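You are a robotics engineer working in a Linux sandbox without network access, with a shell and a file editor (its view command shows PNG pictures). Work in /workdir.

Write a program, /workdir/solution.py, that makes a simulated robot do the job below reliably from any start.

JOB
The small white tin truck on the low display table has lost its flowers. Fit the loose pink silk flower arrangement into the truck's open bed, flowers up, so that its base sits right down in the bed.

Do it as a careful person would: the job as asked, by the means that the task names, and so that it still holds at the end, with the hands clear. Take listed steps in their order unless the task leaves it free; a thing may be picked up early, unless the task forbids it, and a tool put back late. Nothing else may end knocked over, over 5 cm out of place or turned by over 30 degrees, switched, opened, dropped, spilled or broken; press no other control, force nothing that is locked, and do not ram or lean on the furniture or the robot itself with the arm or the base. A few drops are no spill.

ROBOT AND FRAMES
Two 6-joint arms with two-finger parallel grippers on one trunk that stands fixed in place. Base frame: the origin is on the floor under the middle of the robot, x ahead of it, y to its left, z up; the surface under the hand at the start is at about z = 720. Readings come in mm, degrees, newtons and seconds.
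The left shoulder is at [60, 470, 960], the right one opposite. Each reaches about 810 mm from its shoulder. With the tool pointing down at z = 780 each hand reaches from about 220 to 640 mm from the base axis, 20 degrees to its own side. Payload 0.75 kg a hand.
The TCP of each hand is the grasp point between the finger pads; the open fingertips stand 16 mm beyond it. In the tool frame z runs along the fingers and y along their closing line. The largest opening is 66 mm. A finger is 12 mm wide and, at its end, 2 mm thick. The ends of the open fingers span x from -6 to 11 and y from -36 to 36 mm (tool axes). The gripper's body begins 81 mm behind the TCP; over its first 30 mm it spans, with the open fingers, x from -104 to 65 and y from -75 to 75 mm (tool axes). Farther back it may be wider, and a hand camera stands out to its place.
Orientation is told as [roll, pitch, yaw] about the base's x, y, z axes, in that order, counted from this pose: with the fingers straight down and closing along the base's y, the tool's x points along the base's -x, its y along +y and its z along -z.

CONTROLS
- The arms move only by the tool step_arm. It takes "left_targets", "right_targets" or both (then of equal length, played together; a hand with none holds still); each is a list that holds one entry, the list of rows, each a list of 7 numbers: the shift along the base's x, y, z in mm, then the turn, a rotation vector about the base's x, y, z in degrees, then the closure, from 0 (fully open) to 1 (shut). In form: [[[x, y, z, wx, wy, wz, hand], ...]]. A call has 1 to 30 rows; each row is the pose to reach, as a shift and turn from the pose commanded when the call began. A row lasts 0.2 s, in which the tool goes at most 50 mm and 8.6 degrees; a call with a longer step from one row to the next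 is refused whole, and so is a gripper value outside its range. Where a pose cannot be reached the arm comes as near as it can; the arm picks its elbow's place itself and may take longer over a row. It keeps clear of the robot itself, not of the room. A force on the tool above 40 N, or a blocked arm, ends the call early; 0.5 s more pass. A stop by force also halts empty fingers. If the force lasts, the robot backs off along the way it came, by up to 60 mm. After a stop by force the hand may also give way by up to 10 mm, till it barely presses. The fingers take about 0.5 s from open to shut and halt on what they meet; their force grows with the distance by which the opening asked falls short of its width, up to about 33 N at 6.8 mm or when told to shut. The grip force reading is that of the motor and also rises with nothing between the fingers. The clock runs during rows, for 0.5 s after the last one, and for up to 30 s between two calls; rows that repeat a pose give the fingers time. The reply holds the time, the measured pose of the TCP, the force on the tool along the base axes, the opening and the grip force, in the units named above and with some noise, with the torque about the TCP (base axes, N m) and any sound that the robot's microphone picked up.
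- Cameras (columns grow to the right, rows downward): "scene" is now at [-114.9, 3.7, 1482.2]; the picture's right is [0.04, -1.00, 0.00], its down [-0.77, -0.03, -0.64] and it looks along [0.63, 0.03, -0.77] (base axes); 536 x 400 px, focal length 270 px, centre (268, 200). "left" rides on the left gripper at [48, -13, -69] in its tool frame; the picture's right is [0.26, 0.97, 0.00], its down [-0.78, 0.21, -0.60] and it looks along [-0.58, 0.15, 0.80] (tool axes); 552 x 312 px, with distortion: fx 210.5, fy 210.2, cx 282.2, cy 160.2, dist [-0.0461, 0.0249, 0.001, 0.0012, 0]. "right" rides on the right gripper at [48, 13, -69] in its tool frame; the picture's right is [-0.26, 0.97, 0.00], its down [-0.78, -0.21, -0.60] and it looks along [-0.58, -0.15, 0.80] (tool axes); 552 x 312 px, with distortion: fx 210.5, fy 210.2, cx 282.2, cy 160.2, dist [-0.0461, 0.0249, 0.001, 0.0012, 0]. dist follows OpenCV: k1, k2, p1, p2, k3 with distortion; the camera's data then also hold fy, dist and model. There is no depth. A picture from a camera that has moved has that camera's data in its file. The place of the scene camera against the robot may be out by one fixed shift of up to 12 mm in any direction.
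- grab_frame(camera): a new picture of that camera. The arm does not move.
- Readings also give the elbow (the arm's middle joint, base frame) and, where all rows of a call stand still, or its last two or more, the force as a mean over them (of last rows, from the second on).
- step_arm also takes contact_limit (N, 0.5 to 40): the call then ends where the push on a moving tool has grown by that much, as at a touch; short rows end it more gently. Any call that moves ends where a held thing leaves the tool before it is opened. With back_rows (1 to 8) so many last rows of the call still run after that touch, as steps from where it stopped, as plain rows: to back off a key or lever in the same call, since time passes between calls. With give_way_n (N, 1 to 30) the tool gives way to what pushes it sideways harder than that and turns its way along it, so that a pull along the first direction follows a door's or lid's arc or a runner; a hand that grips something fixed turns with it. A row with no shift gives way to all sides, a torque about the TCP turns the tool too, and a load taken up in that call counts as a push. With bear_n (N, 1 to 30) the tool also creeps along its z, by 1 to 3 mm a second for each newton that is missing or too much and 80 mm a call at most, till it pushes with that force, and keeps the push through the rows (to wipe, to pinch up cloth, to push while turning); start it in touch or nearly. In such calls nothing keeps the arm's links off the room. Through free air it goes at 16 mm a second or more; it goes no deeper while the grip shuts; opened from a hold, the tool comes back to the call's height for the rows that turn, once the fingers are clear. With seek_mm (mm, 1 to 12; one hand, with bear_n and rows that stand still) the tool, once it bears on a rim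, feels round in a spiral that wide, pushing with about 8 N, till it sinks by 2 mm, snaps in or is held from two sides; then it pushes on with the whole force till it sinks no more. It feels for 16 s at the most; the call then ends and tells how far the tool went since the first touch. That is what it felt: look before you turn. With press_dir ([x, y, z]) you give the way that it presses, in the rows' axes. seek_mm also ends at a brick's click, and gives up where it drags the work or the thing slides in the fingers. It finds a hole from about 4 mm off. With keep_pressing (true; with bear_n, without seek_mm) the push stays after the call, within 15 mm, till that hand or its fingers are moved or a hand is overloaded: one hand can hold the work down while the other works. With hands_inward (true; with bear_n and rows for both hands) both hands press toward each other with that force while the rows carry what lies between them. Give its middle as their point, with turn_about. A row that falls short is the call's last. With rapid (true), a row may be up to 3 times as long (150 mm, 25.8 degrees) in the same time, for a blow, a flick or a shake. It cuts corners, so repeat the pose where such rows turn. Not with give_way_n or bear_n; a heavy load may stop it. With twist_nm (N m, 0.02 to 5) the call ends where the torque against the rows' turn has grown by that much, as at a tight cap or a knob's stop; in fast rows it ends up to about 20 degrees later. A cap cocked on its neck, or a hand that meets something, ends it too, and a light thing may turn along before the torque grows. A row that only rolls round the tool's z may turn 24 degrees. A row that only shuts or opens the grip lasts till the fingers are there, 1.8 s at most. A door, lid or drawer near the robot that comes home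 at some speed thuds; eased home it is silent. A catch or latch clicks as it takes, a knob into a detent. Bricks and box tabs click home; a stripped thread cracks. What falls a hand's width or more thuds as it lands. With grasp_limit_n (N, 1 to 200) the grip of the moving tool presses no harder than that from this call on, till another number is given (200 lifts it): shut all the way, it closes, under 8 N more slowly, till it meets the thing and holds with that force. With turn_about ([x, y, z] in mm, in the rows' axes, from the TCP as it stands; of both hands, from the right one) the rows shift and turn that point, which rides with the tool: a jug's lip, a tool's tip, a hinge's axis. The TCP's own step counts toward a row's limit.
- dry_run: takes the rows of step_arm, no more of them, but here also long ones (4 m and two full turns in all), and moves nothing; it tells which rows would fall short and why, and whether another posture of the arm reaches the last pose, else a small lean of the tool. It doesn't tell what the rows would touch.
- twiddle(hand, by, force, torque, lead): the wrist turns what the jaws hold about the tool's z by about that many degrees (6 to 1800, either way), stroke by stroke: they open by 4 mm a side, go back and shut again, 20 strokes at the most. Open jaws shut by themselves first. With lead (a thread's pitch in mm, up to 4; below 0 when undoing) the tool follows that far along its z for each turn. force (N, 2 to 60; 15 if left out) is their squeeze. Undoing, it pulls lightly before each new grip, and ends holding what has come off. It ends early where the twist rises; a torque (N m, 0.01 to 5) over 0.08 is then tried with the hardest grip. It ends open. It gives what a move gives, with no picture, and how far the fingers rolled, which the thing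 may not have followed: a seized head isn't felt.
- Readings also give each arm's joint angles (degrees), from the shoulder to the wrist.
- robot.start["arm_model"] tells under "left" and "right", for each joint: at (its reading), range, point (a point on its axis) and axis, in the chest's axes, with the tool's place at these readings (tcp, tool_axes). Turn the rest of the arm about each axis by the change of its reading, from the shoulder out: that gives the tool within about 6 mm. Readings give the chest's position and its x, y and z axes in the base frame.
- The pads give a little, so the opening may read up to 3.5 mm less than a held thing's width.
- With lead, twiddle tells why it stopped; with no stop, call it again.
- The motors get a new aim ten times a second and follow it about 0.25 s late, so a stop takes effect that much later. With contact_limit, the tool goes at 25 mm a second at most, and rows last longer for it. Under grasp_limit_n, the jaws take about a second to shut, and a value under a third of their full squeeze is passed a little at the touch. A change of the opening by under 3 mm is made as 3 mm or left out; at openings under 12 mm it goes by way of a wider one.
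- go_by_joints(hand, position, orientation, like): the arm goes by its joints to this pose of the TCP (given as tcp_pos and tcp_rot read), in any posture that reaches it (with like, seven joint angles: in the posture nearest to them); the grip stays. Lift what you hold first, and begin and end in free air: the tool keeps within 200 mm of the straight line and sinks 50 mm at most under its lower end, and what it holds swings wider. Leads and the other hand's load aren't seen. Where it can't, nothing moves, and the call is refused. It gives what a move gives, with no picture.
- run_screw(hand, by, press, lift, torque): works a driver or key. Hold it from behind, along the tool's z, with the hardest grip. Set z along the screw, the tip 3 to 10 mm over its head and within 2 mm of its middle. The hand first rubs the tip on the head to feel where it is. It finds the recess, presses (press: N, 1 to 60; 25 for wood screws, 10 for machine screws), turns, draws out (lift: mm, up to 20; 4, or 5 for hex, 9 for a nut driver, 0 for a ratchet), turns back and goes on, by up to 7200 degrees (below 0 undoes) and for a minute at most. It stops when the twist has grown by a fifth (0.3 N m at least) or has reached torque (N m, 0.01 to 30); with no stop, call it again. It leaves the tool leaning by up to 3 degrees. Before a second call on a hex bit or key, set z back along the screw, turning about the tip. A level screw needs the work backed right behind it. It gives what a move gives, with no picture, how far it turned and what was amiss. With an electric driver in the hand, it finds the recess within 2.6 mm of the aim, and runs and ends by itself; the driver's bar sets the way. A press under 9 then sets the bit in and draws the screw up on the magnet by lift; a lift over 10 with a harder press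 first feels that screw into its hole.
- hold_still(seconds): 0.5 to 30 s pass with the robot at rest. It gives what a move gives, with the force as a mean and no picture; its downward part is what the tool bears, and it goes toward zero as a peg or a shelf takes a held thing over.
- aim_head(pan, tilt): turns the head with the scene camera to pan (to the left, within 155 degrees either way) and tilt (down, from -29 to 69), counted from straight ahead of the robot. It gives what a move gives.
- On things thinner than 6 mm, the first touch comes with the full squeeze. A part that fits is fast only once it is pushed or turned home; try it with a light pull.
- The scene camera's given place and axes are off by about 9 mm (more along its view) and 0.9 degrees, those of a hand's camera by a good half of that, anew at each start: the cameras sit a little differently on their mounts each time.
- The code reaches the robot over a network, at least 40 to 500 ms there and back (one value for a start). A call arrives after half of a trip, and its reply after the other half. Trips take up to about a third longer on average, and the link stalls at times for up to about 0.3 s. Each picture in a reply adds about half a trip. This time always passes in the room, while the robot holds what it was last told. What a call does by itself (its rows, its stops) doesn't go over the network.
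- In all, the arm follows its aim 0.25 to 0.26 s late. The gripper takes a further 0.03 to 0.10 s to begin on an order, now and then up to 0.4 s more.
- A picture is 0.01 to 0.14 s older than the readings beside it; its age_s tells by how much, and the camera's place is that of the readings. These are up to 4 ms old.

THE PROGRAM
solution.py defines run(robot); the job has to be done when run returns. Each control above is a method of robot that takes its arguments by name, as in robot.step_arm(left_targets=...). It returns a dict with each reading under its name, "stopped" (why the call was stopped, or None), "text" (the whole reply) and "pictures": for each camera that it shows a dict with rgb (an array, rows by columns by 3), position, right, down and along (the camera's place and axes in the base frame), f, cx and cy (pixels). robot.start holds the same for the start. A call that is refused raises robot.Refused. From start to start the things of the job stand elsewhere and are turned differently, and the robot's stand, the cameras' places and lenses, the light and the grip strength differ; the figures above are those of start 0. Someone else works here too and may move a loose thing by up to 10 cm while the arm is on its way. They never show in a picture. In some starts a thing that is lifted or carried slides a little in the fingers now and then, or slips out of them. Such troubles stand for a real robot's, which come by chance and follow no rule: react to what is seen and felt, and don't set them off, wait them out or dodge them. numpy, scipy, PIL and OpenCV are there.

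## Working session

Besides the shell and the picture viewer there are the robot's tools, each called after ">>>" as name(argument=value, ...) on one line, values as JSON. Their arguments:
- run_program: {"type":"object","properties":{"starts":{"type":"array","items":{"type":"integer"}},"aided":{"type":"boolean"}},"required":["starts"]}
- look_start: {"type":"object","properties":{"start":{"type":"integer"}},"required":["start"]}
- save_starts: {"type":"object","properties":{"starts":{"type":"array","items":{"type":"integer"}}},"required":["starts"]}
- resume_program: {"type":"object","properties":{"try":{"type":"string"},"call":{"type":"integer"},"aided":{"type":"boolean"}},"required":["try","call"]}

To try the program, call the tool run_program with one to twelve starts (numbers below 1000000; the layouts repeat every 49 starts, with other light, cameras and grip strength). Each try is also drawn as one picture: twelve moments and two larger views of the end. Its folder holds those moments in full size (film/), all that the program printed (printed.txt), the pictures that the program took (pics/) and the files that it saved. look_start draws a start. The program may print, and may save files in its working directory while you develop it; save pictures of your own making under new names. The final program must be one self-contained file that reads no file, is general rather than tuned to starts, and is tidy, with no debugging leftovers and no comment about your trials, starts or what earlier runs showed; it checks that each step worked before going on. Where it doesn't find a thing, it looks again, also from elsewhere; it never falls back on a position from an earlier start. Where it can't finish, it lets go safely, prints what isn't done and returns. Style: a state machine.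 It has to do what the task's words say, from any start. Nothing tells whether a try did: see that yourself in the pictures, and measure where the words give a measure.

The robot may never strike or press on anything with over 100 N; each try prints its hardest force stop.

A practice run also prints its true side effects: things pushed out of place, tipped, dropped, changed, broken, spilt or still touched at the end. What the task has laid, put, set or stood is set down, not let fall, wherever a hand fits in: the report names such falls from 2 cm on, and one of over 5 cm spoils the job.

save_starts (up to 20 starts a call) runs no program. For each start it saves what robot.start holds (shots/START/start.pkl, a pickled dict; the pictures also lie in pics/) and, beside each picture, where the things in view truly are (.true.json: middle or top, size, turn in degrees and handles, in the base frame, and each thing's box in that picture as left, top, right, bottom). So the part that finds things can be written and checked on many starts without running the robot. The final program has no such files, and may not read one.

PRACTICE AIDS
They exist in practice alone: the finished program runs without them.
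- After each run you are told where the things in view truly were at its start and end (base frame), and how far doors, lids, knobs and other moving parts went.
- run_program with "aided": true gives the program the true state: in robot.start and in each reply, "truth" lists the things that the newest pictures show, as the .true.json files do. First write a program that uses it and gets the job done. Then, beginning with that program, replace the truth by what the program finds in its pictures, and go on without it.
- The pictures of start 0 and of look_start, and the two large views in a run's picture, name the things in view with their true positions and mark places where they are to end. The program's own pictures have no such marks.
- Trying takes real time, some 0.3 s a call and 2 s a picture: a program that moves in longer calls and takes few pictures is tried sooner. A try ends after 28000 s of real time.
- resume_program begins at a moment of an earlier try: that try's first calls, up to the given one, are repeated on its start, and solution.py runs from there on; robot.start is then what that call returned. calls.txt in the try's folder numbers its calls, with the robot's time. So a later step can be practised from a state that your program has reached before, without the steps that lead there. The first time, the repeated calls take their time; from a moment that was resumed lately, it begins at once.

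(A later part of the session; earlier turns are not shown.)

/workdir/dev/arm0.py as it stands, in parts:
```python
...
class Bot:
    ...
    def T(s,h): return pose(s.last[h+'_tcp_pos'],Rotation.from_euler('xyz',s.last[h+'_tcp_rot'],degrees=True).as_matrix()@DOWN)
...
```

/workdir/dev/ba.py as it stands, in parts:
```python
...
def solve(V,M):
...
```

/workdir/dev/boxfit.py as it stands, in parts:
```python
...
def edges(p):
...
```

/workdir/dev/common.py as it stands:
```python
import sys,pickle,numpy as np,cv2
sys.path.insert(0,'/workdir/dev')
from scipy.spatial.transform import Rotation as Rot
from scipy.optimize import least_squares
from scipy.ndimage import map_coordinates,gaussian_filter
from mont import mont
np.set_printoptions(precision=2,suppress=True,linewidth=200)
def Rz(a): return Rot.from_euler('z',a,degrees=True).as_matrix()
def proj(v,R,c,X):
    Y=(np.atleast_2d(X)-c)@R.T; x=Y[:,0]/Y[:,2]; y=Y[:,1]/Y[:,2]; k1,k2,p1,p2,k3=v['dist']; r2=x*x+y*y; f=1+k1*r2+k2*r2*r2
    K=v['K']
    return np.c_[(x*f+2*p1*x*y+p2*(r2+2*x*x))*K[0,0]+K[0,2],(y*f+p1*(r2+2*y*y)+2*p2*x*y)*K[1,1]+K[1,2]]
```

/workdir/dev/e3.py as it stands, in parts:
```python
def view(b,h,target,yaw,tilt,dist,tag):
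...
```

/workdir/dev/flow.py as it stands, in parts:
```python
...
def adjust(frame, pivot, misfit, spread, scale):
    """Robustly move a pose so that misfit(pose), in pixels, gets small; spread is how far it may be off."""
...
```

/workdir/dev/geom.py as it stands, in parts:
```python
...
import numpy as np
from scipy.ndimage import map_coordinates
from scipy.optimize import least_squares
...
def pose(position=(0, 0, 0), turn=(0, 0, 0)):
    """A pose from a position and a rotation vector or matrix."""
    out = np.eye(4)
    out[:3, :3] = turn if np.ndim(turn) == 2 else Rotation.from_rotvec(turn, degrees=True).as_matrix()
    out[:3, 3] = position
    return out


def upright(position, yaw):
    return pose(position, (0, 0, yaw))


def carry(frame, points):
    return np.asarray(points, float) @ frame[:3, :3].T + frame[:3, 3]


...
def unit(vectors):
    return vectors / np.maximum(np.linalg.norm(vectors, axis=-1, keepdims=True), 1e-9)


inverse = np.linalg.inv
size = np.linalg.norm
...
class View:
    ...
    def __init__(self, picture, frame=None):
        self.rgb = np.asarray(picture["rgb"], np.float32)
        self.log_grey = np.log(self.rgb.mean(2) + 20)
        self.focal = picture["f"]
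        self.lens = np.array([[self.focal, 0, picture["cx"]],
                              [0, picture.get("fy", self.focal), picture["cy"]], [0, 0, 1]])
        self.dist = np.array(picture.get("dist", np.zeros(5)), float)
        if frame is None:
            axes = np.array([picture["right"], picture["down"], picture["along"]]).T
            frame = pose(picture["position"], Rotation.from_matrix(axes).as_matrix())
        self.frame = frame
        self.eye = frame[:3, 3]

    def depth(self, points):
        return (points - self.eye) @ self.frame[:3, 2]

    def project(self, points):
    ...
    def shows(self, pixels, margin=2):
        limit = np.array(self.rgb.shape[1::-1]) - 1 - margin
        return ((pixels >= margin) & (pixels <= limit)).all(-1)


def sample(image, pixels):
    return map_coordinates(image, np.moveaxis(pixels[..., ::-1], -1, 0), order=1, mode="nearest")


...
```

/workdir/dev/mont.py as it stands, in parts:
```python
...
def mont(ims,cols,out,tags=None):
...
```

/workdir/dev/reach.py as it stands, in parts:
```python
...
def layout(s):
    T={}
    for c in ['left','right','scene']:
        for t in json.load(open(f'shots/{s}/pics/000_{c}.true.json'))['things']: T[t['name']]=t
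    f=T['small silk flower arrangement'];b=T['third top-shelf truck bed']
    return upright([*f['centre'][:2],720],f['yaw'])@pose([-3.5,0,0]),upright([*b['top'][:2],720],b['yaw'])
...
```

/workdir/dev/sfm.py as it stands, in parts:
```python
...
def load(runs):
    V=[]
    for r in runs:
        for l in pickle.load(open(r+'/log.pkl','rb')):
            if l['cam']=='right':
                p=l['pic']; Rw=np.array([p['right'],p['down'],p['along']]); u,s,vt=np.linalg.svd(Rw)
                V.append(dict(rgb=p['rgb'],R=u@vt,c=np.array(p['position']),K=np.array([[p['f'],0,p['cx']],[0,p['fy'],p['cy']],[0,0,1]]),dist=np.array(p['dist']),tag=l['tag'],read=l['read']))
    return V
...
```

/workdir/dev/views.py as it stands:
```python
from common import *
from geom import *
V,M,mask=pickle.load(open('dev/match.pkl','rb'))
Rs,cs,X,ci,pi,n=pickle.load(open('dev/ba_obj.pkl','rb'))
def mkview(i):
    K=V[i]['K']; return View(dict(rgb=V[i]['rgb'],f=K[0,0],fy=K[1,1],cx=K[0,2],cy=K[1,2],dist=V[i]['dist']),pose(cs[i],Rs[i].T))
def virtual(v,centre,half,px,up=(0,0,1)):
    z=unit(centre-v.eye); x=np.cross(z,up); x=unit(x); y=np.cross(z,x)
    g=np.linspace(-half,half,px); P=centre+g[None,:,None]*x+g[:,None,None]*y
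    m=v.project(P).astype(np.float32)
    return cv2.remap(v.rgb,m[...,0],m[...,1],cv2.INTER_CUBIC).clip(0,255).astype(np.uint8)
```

View /tmp/a.png

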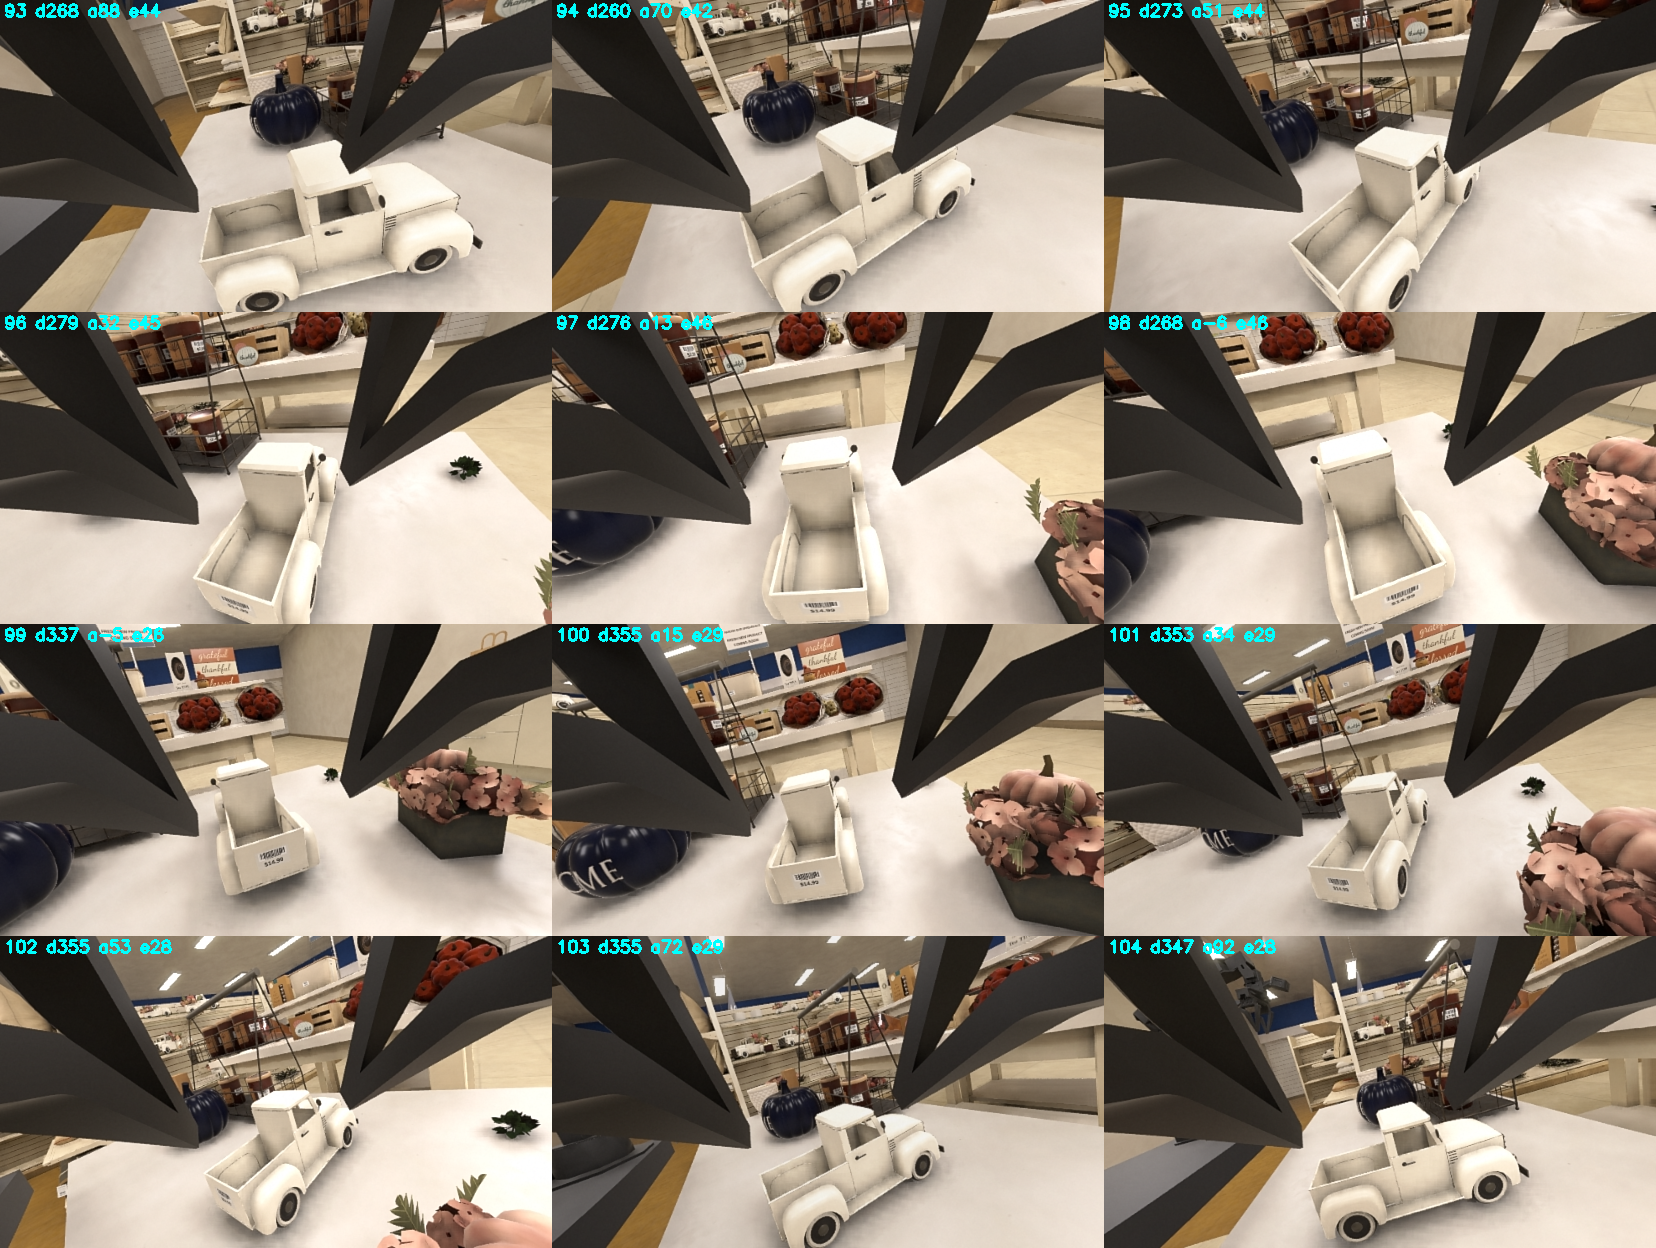

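```bash
cd /workdir; cat > /tmp/t.py <<'E'
import sys; sys.path.insert(0,'dev')
from reach import *
ims=[];tags=[]
for s in (0,1,2,5,7,15,47,6,9):
    S=pickle.load(open(f'shots/{s}/start.pkl','rb')); F,B=layout(s)
    ims.append(np.pad(S['pictures']['left']['rgb'][::-1,::-1],((0,0),(0,0),(0,0)))); tags.append(f'{s} {B[:2,3]}')
for s in (0,7,47):
    S=pickle.load(open(f'shots/{s}/start.pkl','rb')); ims.append(S['pictures']['scene']['rgb'][40:352]); tags.append(s)
mont(ims,3,'/tmp/a.png',tags)
A=[]
for s in range(49):
    S=pickle.load(open(f'shots/{s}/start.pkl','rb')); A.append([*S['left_tcp_pos'],*S['left_tcp_rot'],*S['right_tcp_pos'],*S['right_tcp_rot']])
A=np.array(A); print(A.min(0),A.max(0),A[47],sep='\n')
E
python3 /tmp/t.py
```

```text
[ 271.4    4.7  957.     0.     0.1   -0.1  289.9 -402.6  958.6   -0.8    0.3   -0.2]
[ 407.4  483.7 1067.5    0.8    0.6    0.   465.    12.2 1067.9   -0.1    0.8    0.2]
[ 334.9  483.7 1067.5    0.     0.4    0.   289.9   12.2 1038.1   -0.8    0.4    0.1]
```

View /tmp/a.png

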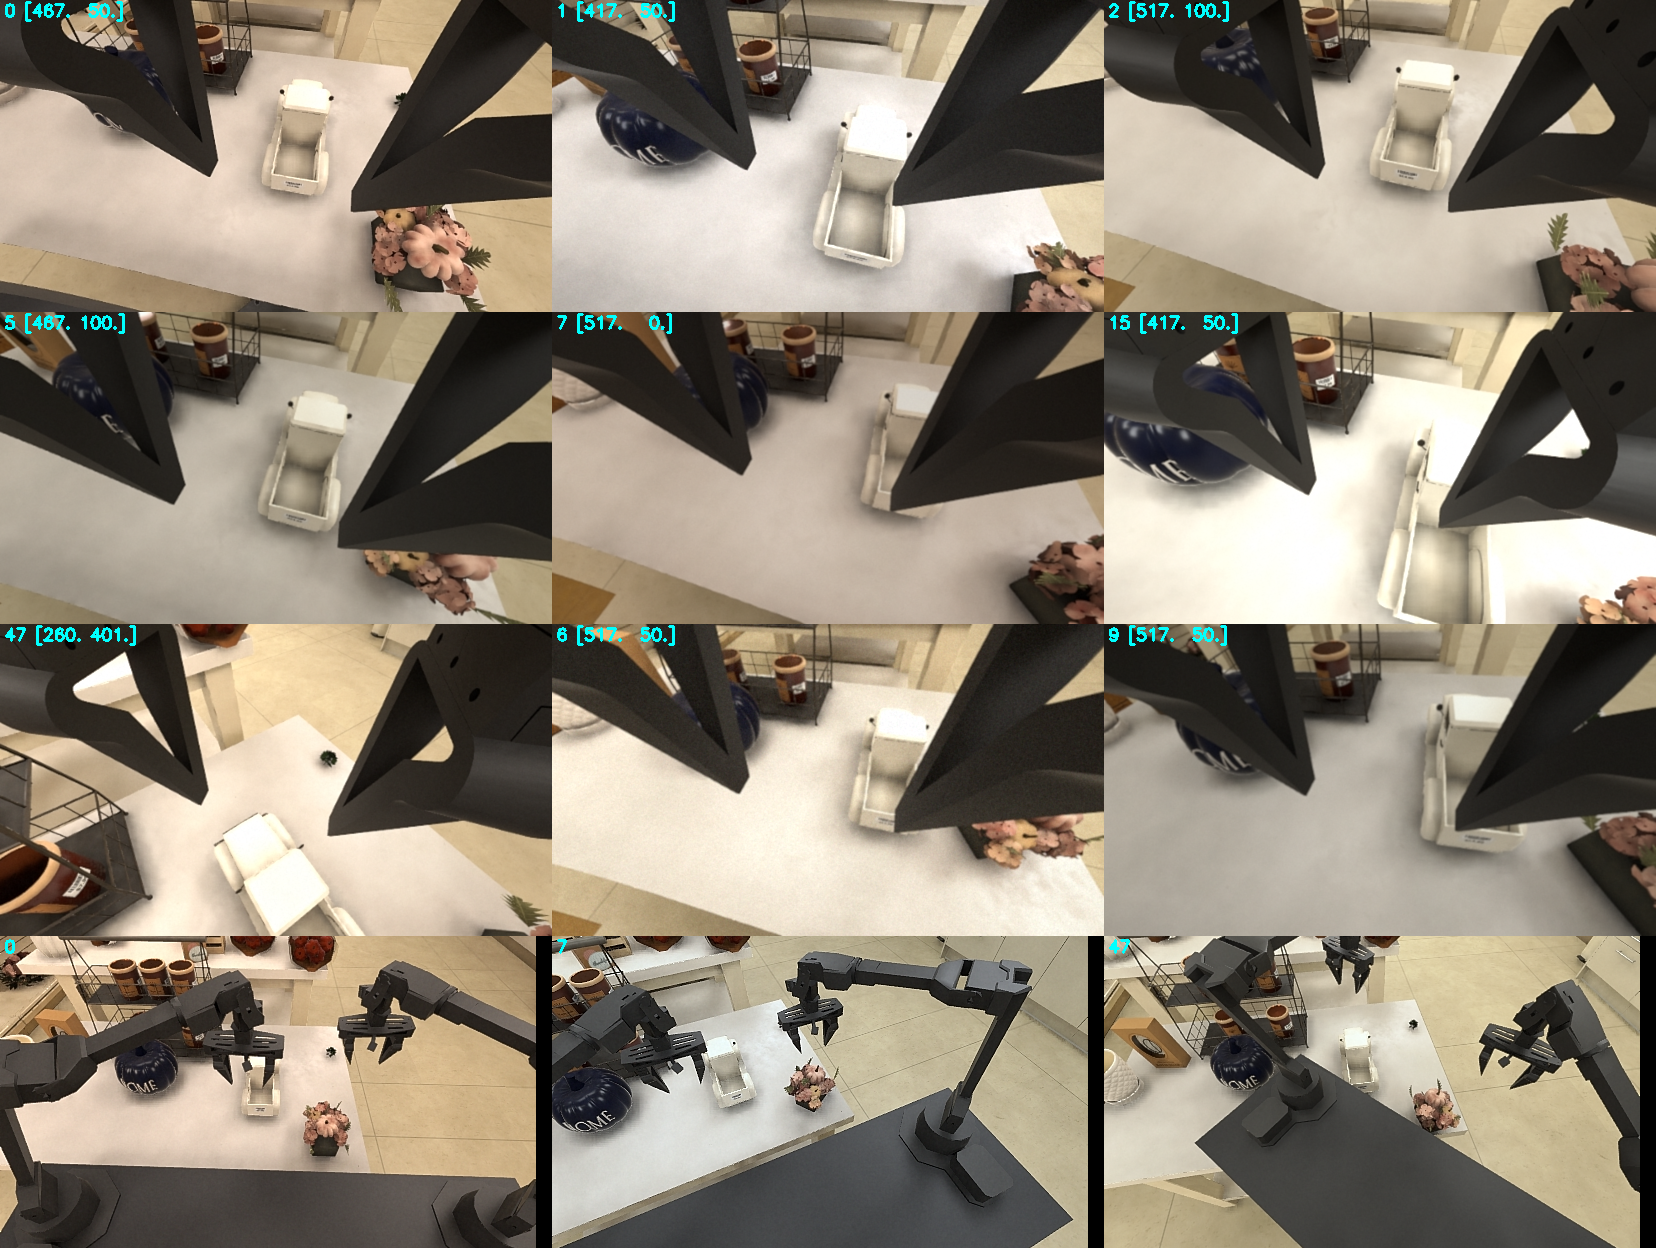

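```bash
cd /workdir; cat > /tmp/t.py <<'E'
import sys; sys.path.insert(0,'dev')
from views import *
B=inverse(upright([412,-213,720],-19)@pose([-3.5,0,0]))@upright([467,50,720],0)
def rect(i,f,ur,vr,s):
    v=mkview(i); U,W=np.meshgrid(np.arange(ur[0]*s,ur[1]*s)/s,np.arange(vr[1]*s,vr[0]*s,-1)/s)
    m=v.project(carry(B,np.dstack(f(U,W)))).astype(np.float32); im=cv2.remap(v.rgb,m[...,0],m[...,1],cv2.INTER_CUBIC)
    im=(255*(im.clip(0,255)/255)**1.8).astype(np.uint8)
    for a in range(-100,260,20):
        for b in range(-100,200,20):
            cv2.circle(im,(int((a-ur[0])*s),int((vr[1]-b)*s)),1,(255,0,0),-1)
        cv2.putText(im,str(a),(int((a-ur[0])*s)-10,im.shape[0]-3),0,.35,(0,0,255),1)
    for b in range(-100,200,20): cv2.putText(im,str(b),(0,int((vr[1]-b)*s)+4),0,.35,(0,0,255),1)
    cv2.putText(im,str(i),(30,15),0,.5,(0,160,0),2)
    return im
r1=np.hstack([rect(i,lambda U,W:(U,U*0-42,W),(-75,245),(0,155),2.5) for i in (93,94)])
r2=np.hstack([rect(i,lambda U,W:(U,U*0-60,W),(-75,245),(-5,80),2.5) for i in (104,94)])
r3=np.hstack([rect(i,lambda U,W:(U,W,U*0+84),(-70,90),(-60,60),2.5) for i in (93,95,97,98)])
r4=np.hstack([rect(i,lambda U,W:(U*0-59.5,-U,W),(-50,50),(20,95),4) for i in (96,97,98,100)])
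r5=np.hstack([rect(i,lambda U,W:(U*0+57,-U,W),(-65,65),(70,155),3) for i in (95,97,98,100)]); r5=np.pad(r5,((0,0),(0,40),(0,0)))
cv2.imwrite('/tmp/a.png',np.vstack([r1,r2,r3,r4,r5])[...,::-1])
E
python3 /tmp/t.py
```

```text
(no output)
```

View /tmp/a.png

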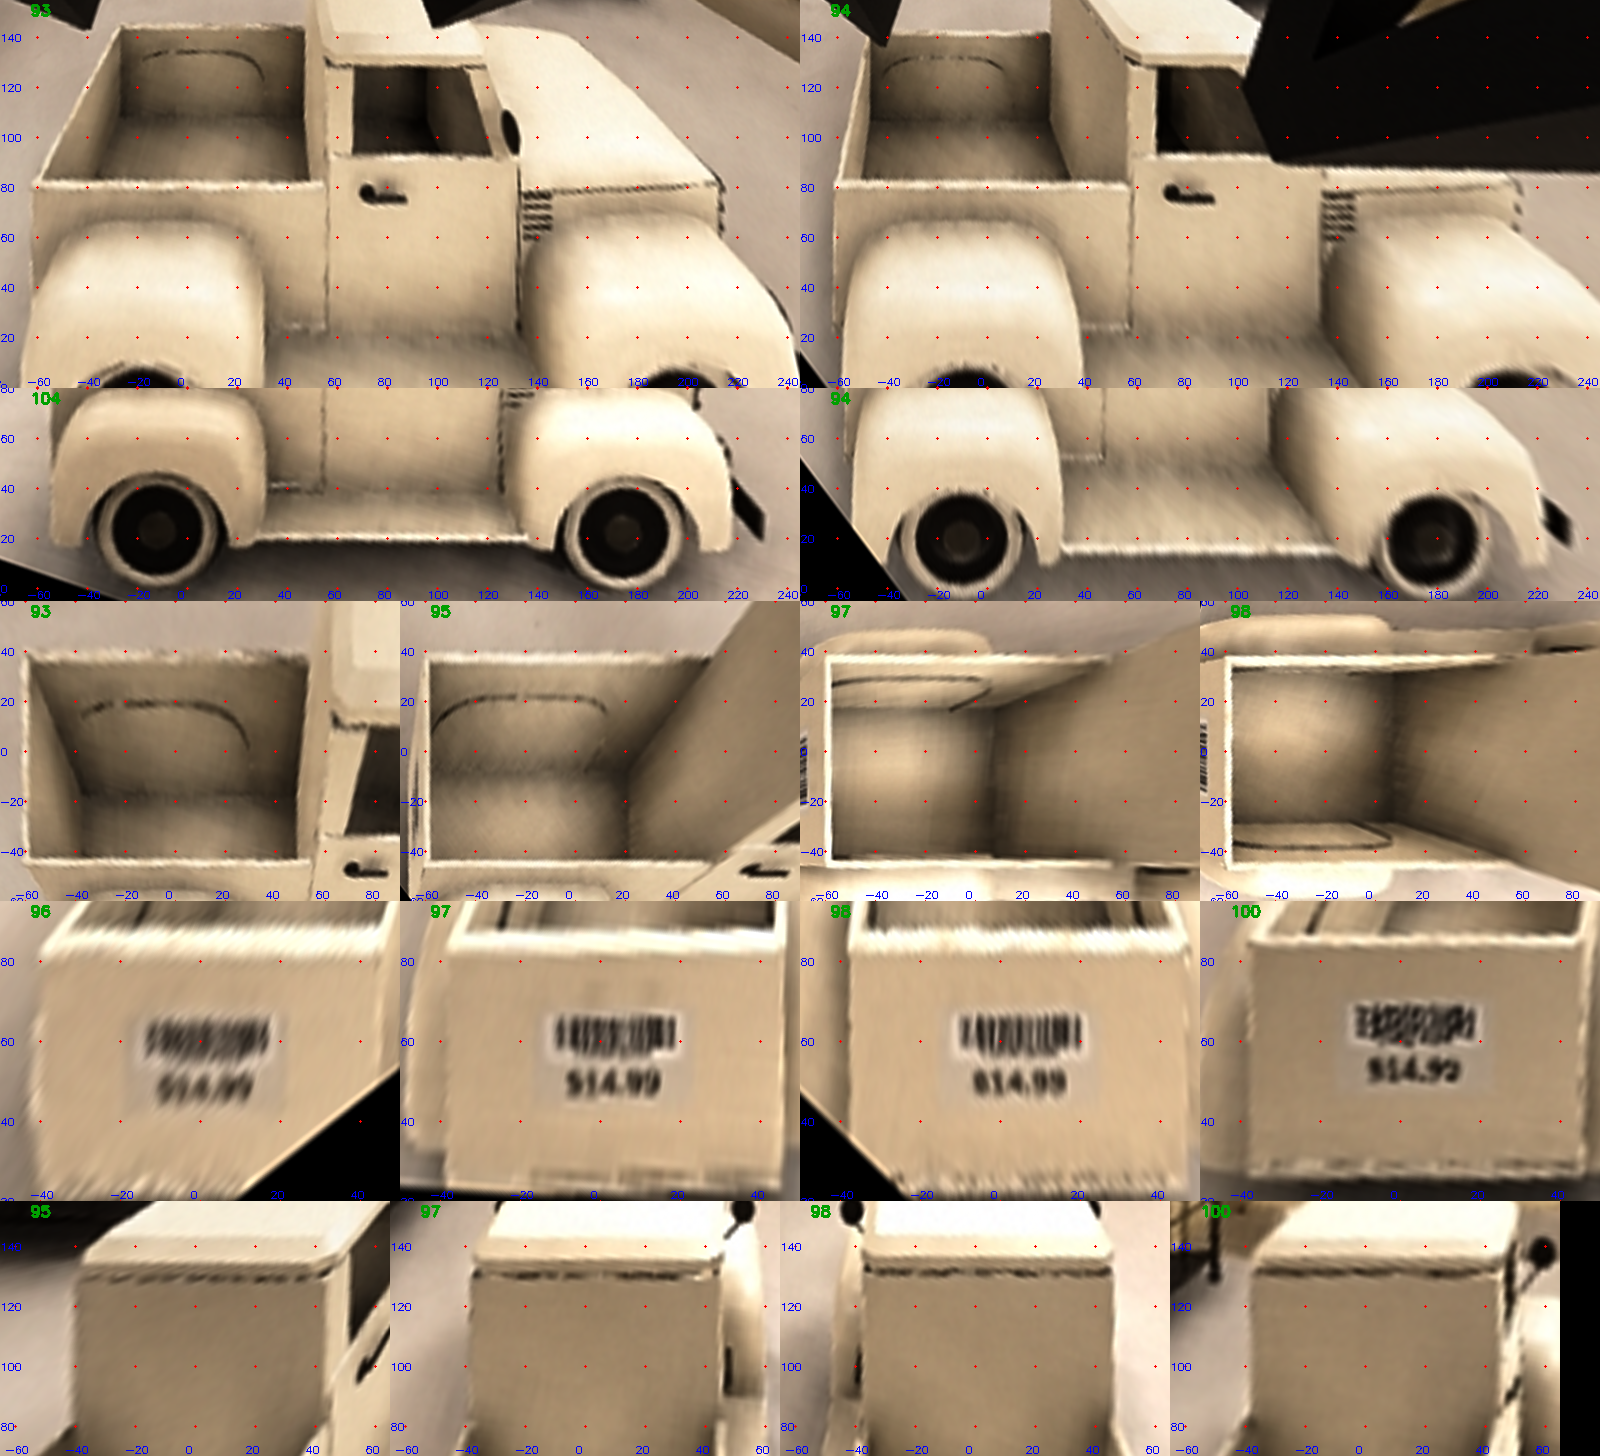

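```bash
cd /workdir; cat > dev/edge.py <<'E'


# ---------------------------------------------------------------- edge models

STEP, SEAM, CORNER = range(3)       # lighter on the left of the way it runs; a thin dark line; any change


class Edges:
    """Points on a thing's edges. One shows if its face looks at the camera and the face behind it doesn't."""

    def __init__(self, chains, spacing):
        rows = []
        for kind, face, behind, corners in chains:
            corners = np.array(corners, float)
            for a, b in zip(corners[:-1], corners[1:]):
                count = max(1, round(size(b - a) / spacing))
                rows += [[kind, *(a + (k + 0.5) / count * (b - a)), *unit(b - a), *face, *behind] for k in range(count)]
        rows = np.array(rows)
        self.kinds = rows[:, 0].astype(int)
        self.points, self.tangents, self.faces, self.behind = np.split(rows[:, 1:], 4, axis=1)

    def seen(self, view, frame):
        """The indices of the points that show, their pixels, and the step to the left of each edge."""
        sight = unit(carry(inverse(frame), view.eye) - self.points)
        points = carry(frame, self.points)
        pixels, normals = across(view, points, self.tangents @ frame[:3, :3].T)
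        shown = (((sight * self.faces).sum(1) > 0.25) & ((sight * self.behind).sum(1) <= 0)
                 & (np.abs((sight * self.tangents).sum(1)) < 0.95) & (view.depth(points) > 30) & view.shows(pixels, 4))
        return np.flatnonzero(shown), pixels[shown], normals[shown]


def across(view, points, tangents):
    """The pixels of points on lines, and the unit step to the left of each line in the picture."""
    pixels = view.project(points)
    way = unit(view.project(points + tangents) - pixels)
    return pixels, np.stack([way[..., 1], -way[..., 0]], -1)


def snap(view, kinds, pixels, normals, reach):
    """The pixel near each of these where the picture has that kind of edge, and whether it is distinct."""
    steps = np.arange(-reach - 3, reach + 3.01, 0.5)
    line = pixels[:, None] + steps[:, None] * normals[:, None]
    along = normals[:, None, ::-1] * [1, -1]
    profile = sum(sample(view.grey, line + k * along) for k in (-1.2, 0, 1.2)) / 3
    rise = gaussian_filter1d(profile, 1.2, order=1) * 6
    dip = gaussian_filter1d(profile - profile.mean(1, keepdims=True), 1.8, order=2) * 16
    response = np.choose(kinds[:, None], [rise, dip, np.abs(rise)])[:, 5:-5]
    steps = steps[5:-5]
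    before, here, after = response[:, :-2], response[:, 1:-1], response[:, 2:]
    peaks = np.where((here >= before) & (here > after), here, 0)
    best = np.arange(len(pixels)), (peaks * np.exp(-0.5 * (steps[1:-1] / reach) ** 2)).argmax(1)
    between = 0.25 * (before - after)[best] / np.minimum((before - 2 * here + after)[best], -1e-6)
    offset = steps[1:-1][best[1]] + np.clip(between, -0.25, 0.25)
    return pixels + normals * offset[:, None], peaks[best] > 4


def match_edges(view, edges, frame, reach):
    """A function that gives a pose's misfit to the edges found near this pose, and how many should show."""
    index, pixels, normals = edges.seen(view, frame)
    found, distinct = snap(view, edges.kinds[index], pixels, normals, reach)
    points, found, normals = edges.points[index[distinct]], found[distinct], normals[distinct]
    return lambda f: ((view.project(carry(f, points)) - found) * normals).sum(1), len(index)


def agreement(error):
    return np.exp(-(error / 0.7) ** 2).sum()
E
sed -i 's/from scipy.ndimage import map_coordinates/from scipy.ndimage import gaussian_filter1d, map_coordinates/; s/        self.log_grey = np.log(self.rgb.mean(2) + 20)/        self.grey = self.rgb.mean(2)\n        self.log_grey = np.log(self.grey + 20)/' dev/geom.py
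cat > dev/tcal.py <<'E'
from views import *
for f in ('flow','fing','edge'): exec(open(f'dev/{f}.py').read())
P0=dict(rimz=84,rimy=39.5,rimx=-56.5,wy=55,wr=18.5,wx0=-9,wx1=178,wz=27,hy=45,hz=79,side=42,winx=66.5,winz0=93,winz1=129,d0=56.5,d1=133,roof=131,cabx=57,tail=-59.5,ly=15,lz0=57,lz1=67,pz=51,by=63.5,bz=22,tz=24,hoodz=80,hoody=40,bedy=42,caby=42)
def chains(P):
    p=type('p',(),P); N=(0,0,0); R=(0,-1,0); U=(0,0,1); T=(-1,0,0)
    a=np.radians(np.arange(60,-241,-20))
    half=[(STEP,U,N,[(55,-p.rimy,p.rimz),(-55,-p.rimy,p.rimz)]),
      (STEP,U,N,[(p.rimx,-38,p.rimz),(p.rimx,0,p.rimz)]),
      *[(STEP,R,N,np.c_[x+p.wr*np.cos(a),0*a-p.wy,p.wz+p.wr*np.sin(a)]) for x in (p.wx0,p.wx1)],
      (SEAM,R,N,[(74,-p.hy,p.hz),(88,-p.hy,p.hz)]),
      (STEP,R,N,[(p.winx,-p.side,96),(p.winx,-p.side,127)]),
      (STEP,R,N,[(122,-p.side+2.5,p.winz0),(68,-p.side+2.5,p.winz0)]),
      (STEP,R,N,[(68,-p.side,p.winz1),(115,-p.side,p.winz1)]),
      (SEAM,R,N,[(p.d0,-p.side,30),(p.d0,-p.side,80)]),
      (SEAM,R,N,[(p.d1,-p.side,55),(p.d1,-p.side,92)]),
      (SEAM,R,N,[(150,-p.hoody,p.hoodz),(205,-p.hoody,p.hoodz)]),
      (STEP,R,N,[(40,-p.by,p.bz),(135,-p.by,p.bz)]),
      (SEAM,T,N,[(p.cabx,0,p.roof),(p.cabx,-40,p.roof)]),
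      (STEP,T,N,[(p.tail,0,p.lz1),(p.tail,-14,p.lz1)]),
      (STEP,T,N,[(p.tail,-p.ly,66),(p.tail,-p.ly,58)]),
      (STEP,T,N,[(p.tail,-12,p.lz0),(p.tail,0,p.lz0)]),
      (SEAM,T,N,[(p.tail,0,p.pz),(p.tail,-11,p.pz)]),
      (STEP,T,N,[(p.tail,0,p.tz),(p.tail,-40,p.tz)]),
      (CORNER,T,N,[(p.tail,-p.bedy,40),(p.tail,-p.bedy,80)]),
      (CORNER,T,N,[(p.cabx,-p.caby,90),(p.cabx,-p.caby,128)]),
      ]
    m=np.array([1,-1,1])
    return half+[(k,f*m,b,(np.array(c)*m)[::-1]) for k,f,b,c in half]
def draw(v,E,F,s=3,half=(130,85),mid=(70,0,65),col=None):
    i,px,nm=E.seen(v,F); fo,ok=snap(v,E.kinds[i],px,nm,1.5)
    c=v.project(carry(F,mid)); o=np.round(c-half).astype(int)
    im=cv2.warpAffine(v.rgb,np.array([[s,0,-o[0]*s],[0,s,-o[1]*s]],float),(2*half[0]*s,2*half[1]*s),flags=cv2.INTER_CUBIC).clip(0,255).astype(np.uint8)
    for p,f,k in zip(px,fo,ok):
        cv2.circle(im,tuple(((p-o)*s*16).astype(int).tolist()),20,(0,160,0) if k and size(f-p)<.6 else (255,0,0),-1,16,4)
    return im[::-1,::-1].copy()
if __name__=='__main__':
    B=inverse(upright([412,-213,720],-19)@pose([-3.5,0,0]))@upright([467,50,720],0)@pose([0,-2,0])
    Vs=[mkview(i) for i in range(93,105)]; Fs=[B]*12; P=dict(P0)
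    E=Edges(chains(P),4.)
    for k,v in enumerate(Vs):
        for r in (5,4,3,2,1.5): Fs[k]=adjust(Fs[k],np.array([40,0,60.]),match_edges(v,E,Fs[k],r)[0],[8,8,8,3,3,3],.3*r)
        m,n=match_edges(v,E,Fs[k],1.5); D=inverse(B)@Fs[k]; print(k,n,round(agreement(m(Fs[k]))/n,2),D[:3,3],Rot.from_matrix(D[:3,:3]).as_rotvec(degrees=True))
    pickle.dump(Fs,open('dev/tF.pkl','wb'))
    mont([draw(Vs[k],E,Fs[k],2) for k in (0,1,2,4,6,8,9,10,11)],3,'/tmp/a.png')
E
cd /workdir; python3 dev/tcal.py
```

```text
0 233 0.5 [-2.41  0.81 -0.93] [0.67 0.57 0.92]
1 273 0.42 [-0.33 -0.4   0.22] [ 0.38 -1.05 -0.37]
2 250 0.53 [ 0.92 -0.22 -0.6 ] [ 0.7  -1.51 -0.02]
3 151 0.81 [-0.56 -1.76 -0.57] [-0.2  -0.2   0.06]
4 160 0.85 [ 0.61 -2.   -0.6 ] [-0.08 -0.69  0.01]
5 172 0.76 [-0.68 -1.3   0.71] [ 0.83 -0.24  0.55]
6 180 0.79 [ 3.23 -1.8  -0.57] [ 0.6  -0.39  0.64]
7 180 0.78 [ 2.34 -1.45 -0.29] [ 0.05 -0.4   0.11]
8 317 0.61 [ 2.89  0.36 -1.04] [ 0.11 -0.62 -0.1 ]
9 321 0.6 [ 1.02 -0.99 -0.42] [-0.69 -0.75 -0.01]
10 273 0.55 [-0.78 -0.98 -0.14] [-0.7  -0.33  0.19]
11 233 0.57 [-3.25 -0.72 -0.12] [-1.01  0.65  1.2 ]
```

View /tmp/a.png

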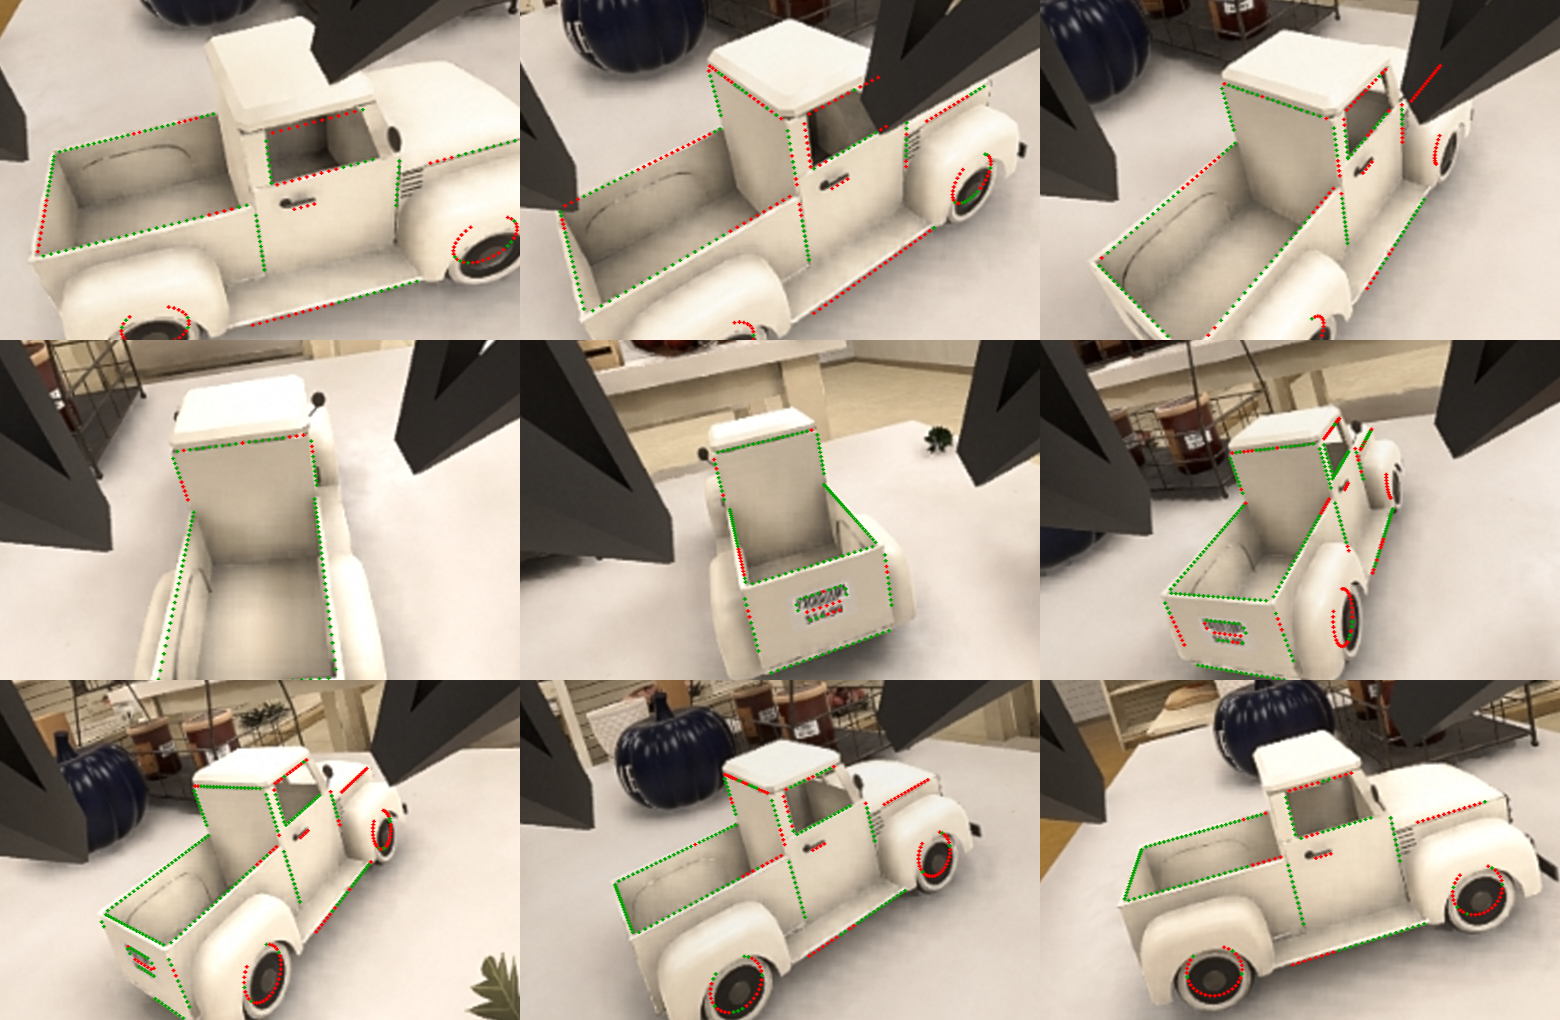

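```bash
cd /workdir; cat > dev/tcal2.py <<'E'
from tcal import *
def joint(Vs,Fs,P,fixed,reaches):
    names=[k for k in P if k not in fixed]; P=dict(P); Fs=list(Fs)
    class Fixed(Edges):
        def __init__(s,ch,counts=None):
            rows=[];s.counts=[];j=0
            for kind,face,behind,corners in ch:
                corners=np.array(corners,float)
                for a,b in zip(corners[:-1],corners[1:]):
                    c=counts[j] if counts else max(1,round(size(b-a)/3.5)); s.counts.append(c); j+=1
                    rows+=[[kind,*(a+(k+.5)/c*(b-a)),*unit(b-a),*face,*behind] for k in range(c)]
            rows=np.array(rows); s.kinds=rows[:,0].astype(int); s.points,s.tangents,s.faces,s.behind=np.split(rows[:,1:],4,axis=1)
    for r in reaches:
        E=Fixed(chains(P)); dP=np.array([Fixed(chains({**P,k:P[k]+1}),E.counts).points-E.points for k in names])
        n=len(names); H=np.eye(n)/25; g=np.zeros(n); parts=[]; tot=0;cnt=0
        for v,F in zip(Vs,Fs):
            i,px,nm=E.seen(v,F); fo,ok=snap(v,E.kinds[i],px,nm,r); cnt+=len(i); i=i[ok];fo=fo[ok];nm=nm[ok]
            res=lambda F,X:((v.project(carry(F,X))-fo)*nm).sum(1)
            e=res(F,E.points[i]); tot+=agreement(e)
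            A=np.array([res(F,E.points[i]+.01*d[i])-e for d in dP]).T/.01
            C=np.array([res(F@pose(.01*w[:3],.01*w[3:]),E.points[i])-e for w in np.eye(6)]).T/.01
            w=1/((.3*r)**2+e**2); CC=np.linalg.inv(C.T*w@C+np.eye(6)/25); AC=A.T*w@C
            H+=A.T*w@A-AC@CC@AC.T; g+=A.T*w@e-AC@CC@(C.T*w@e); parts.append((CC,AC,C.T*w@e))
        d=-np.linalg.solve(H,g)
        for k,x in zip(names,d): P[k]+=x
        for k,(CC,AC,ge) in enumerate(parts): s=-CC@(ge+AC.T@d); Fs[k]=Fs[k]@pose(s[:3],s[3:])
    print(round(tot/cnt,2),{k:f'{P[k]:.1f}' + (f'±{s:.1f}' if s>.5 else '') for k,s in zip(names,np.sqrt(np.diag(np.linalg.inv(H))))})
    return Fs,P
if __name__=='__main__':
    Vs=[mkview(i) for i in range(93,105)]; Fs=pickle.load(open('dev/tF.pkl','rb'))
    P={**P0,'wy':60,'wz':23.5,'hz':81}
    Fs,P=joint(Vs,Fs,P,('rimz','wx0','wx1'),[3]*6+[2]*8+[1.5]*10)
    pickle.dump((Fs,P),open('dev/tP.pkl','wb')); E=Edges(chains(P),4.)
    mont([draw(Vs[k],E,Fs[k],2) for k in (0,1,2,6,8,9,10,11,7)],3,'/tmp/a.png')
E
python3 dev/tcal2.py
```

```text
0.86 {'rimy': '39.8', 'rimx': '-57.2', 'wy': '60.2', 'wr': '18.0', 'wz': '24.1', 'hy': '43.6', 'hz': '81.6', 'side': '42.2', 'winx': '67.9', 'winz0': '95.2', 'winz1': '132.7', 'd0': '57.9', 'd1': '134.3', 'roof': '133.0', 'cabx': '56.7', 'tail': '-59.8', 'ly': '15.0', 'lz0': '58.7', 'lz1': '67.4', 'pz': '51.3', 'by': '61.9', 'bz': '21.7', 'tz': '24.1', 'hoodz': '79.7', 'hoody': '38.9', 'bedy': '42.5', 'caby': '42.0'}
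```

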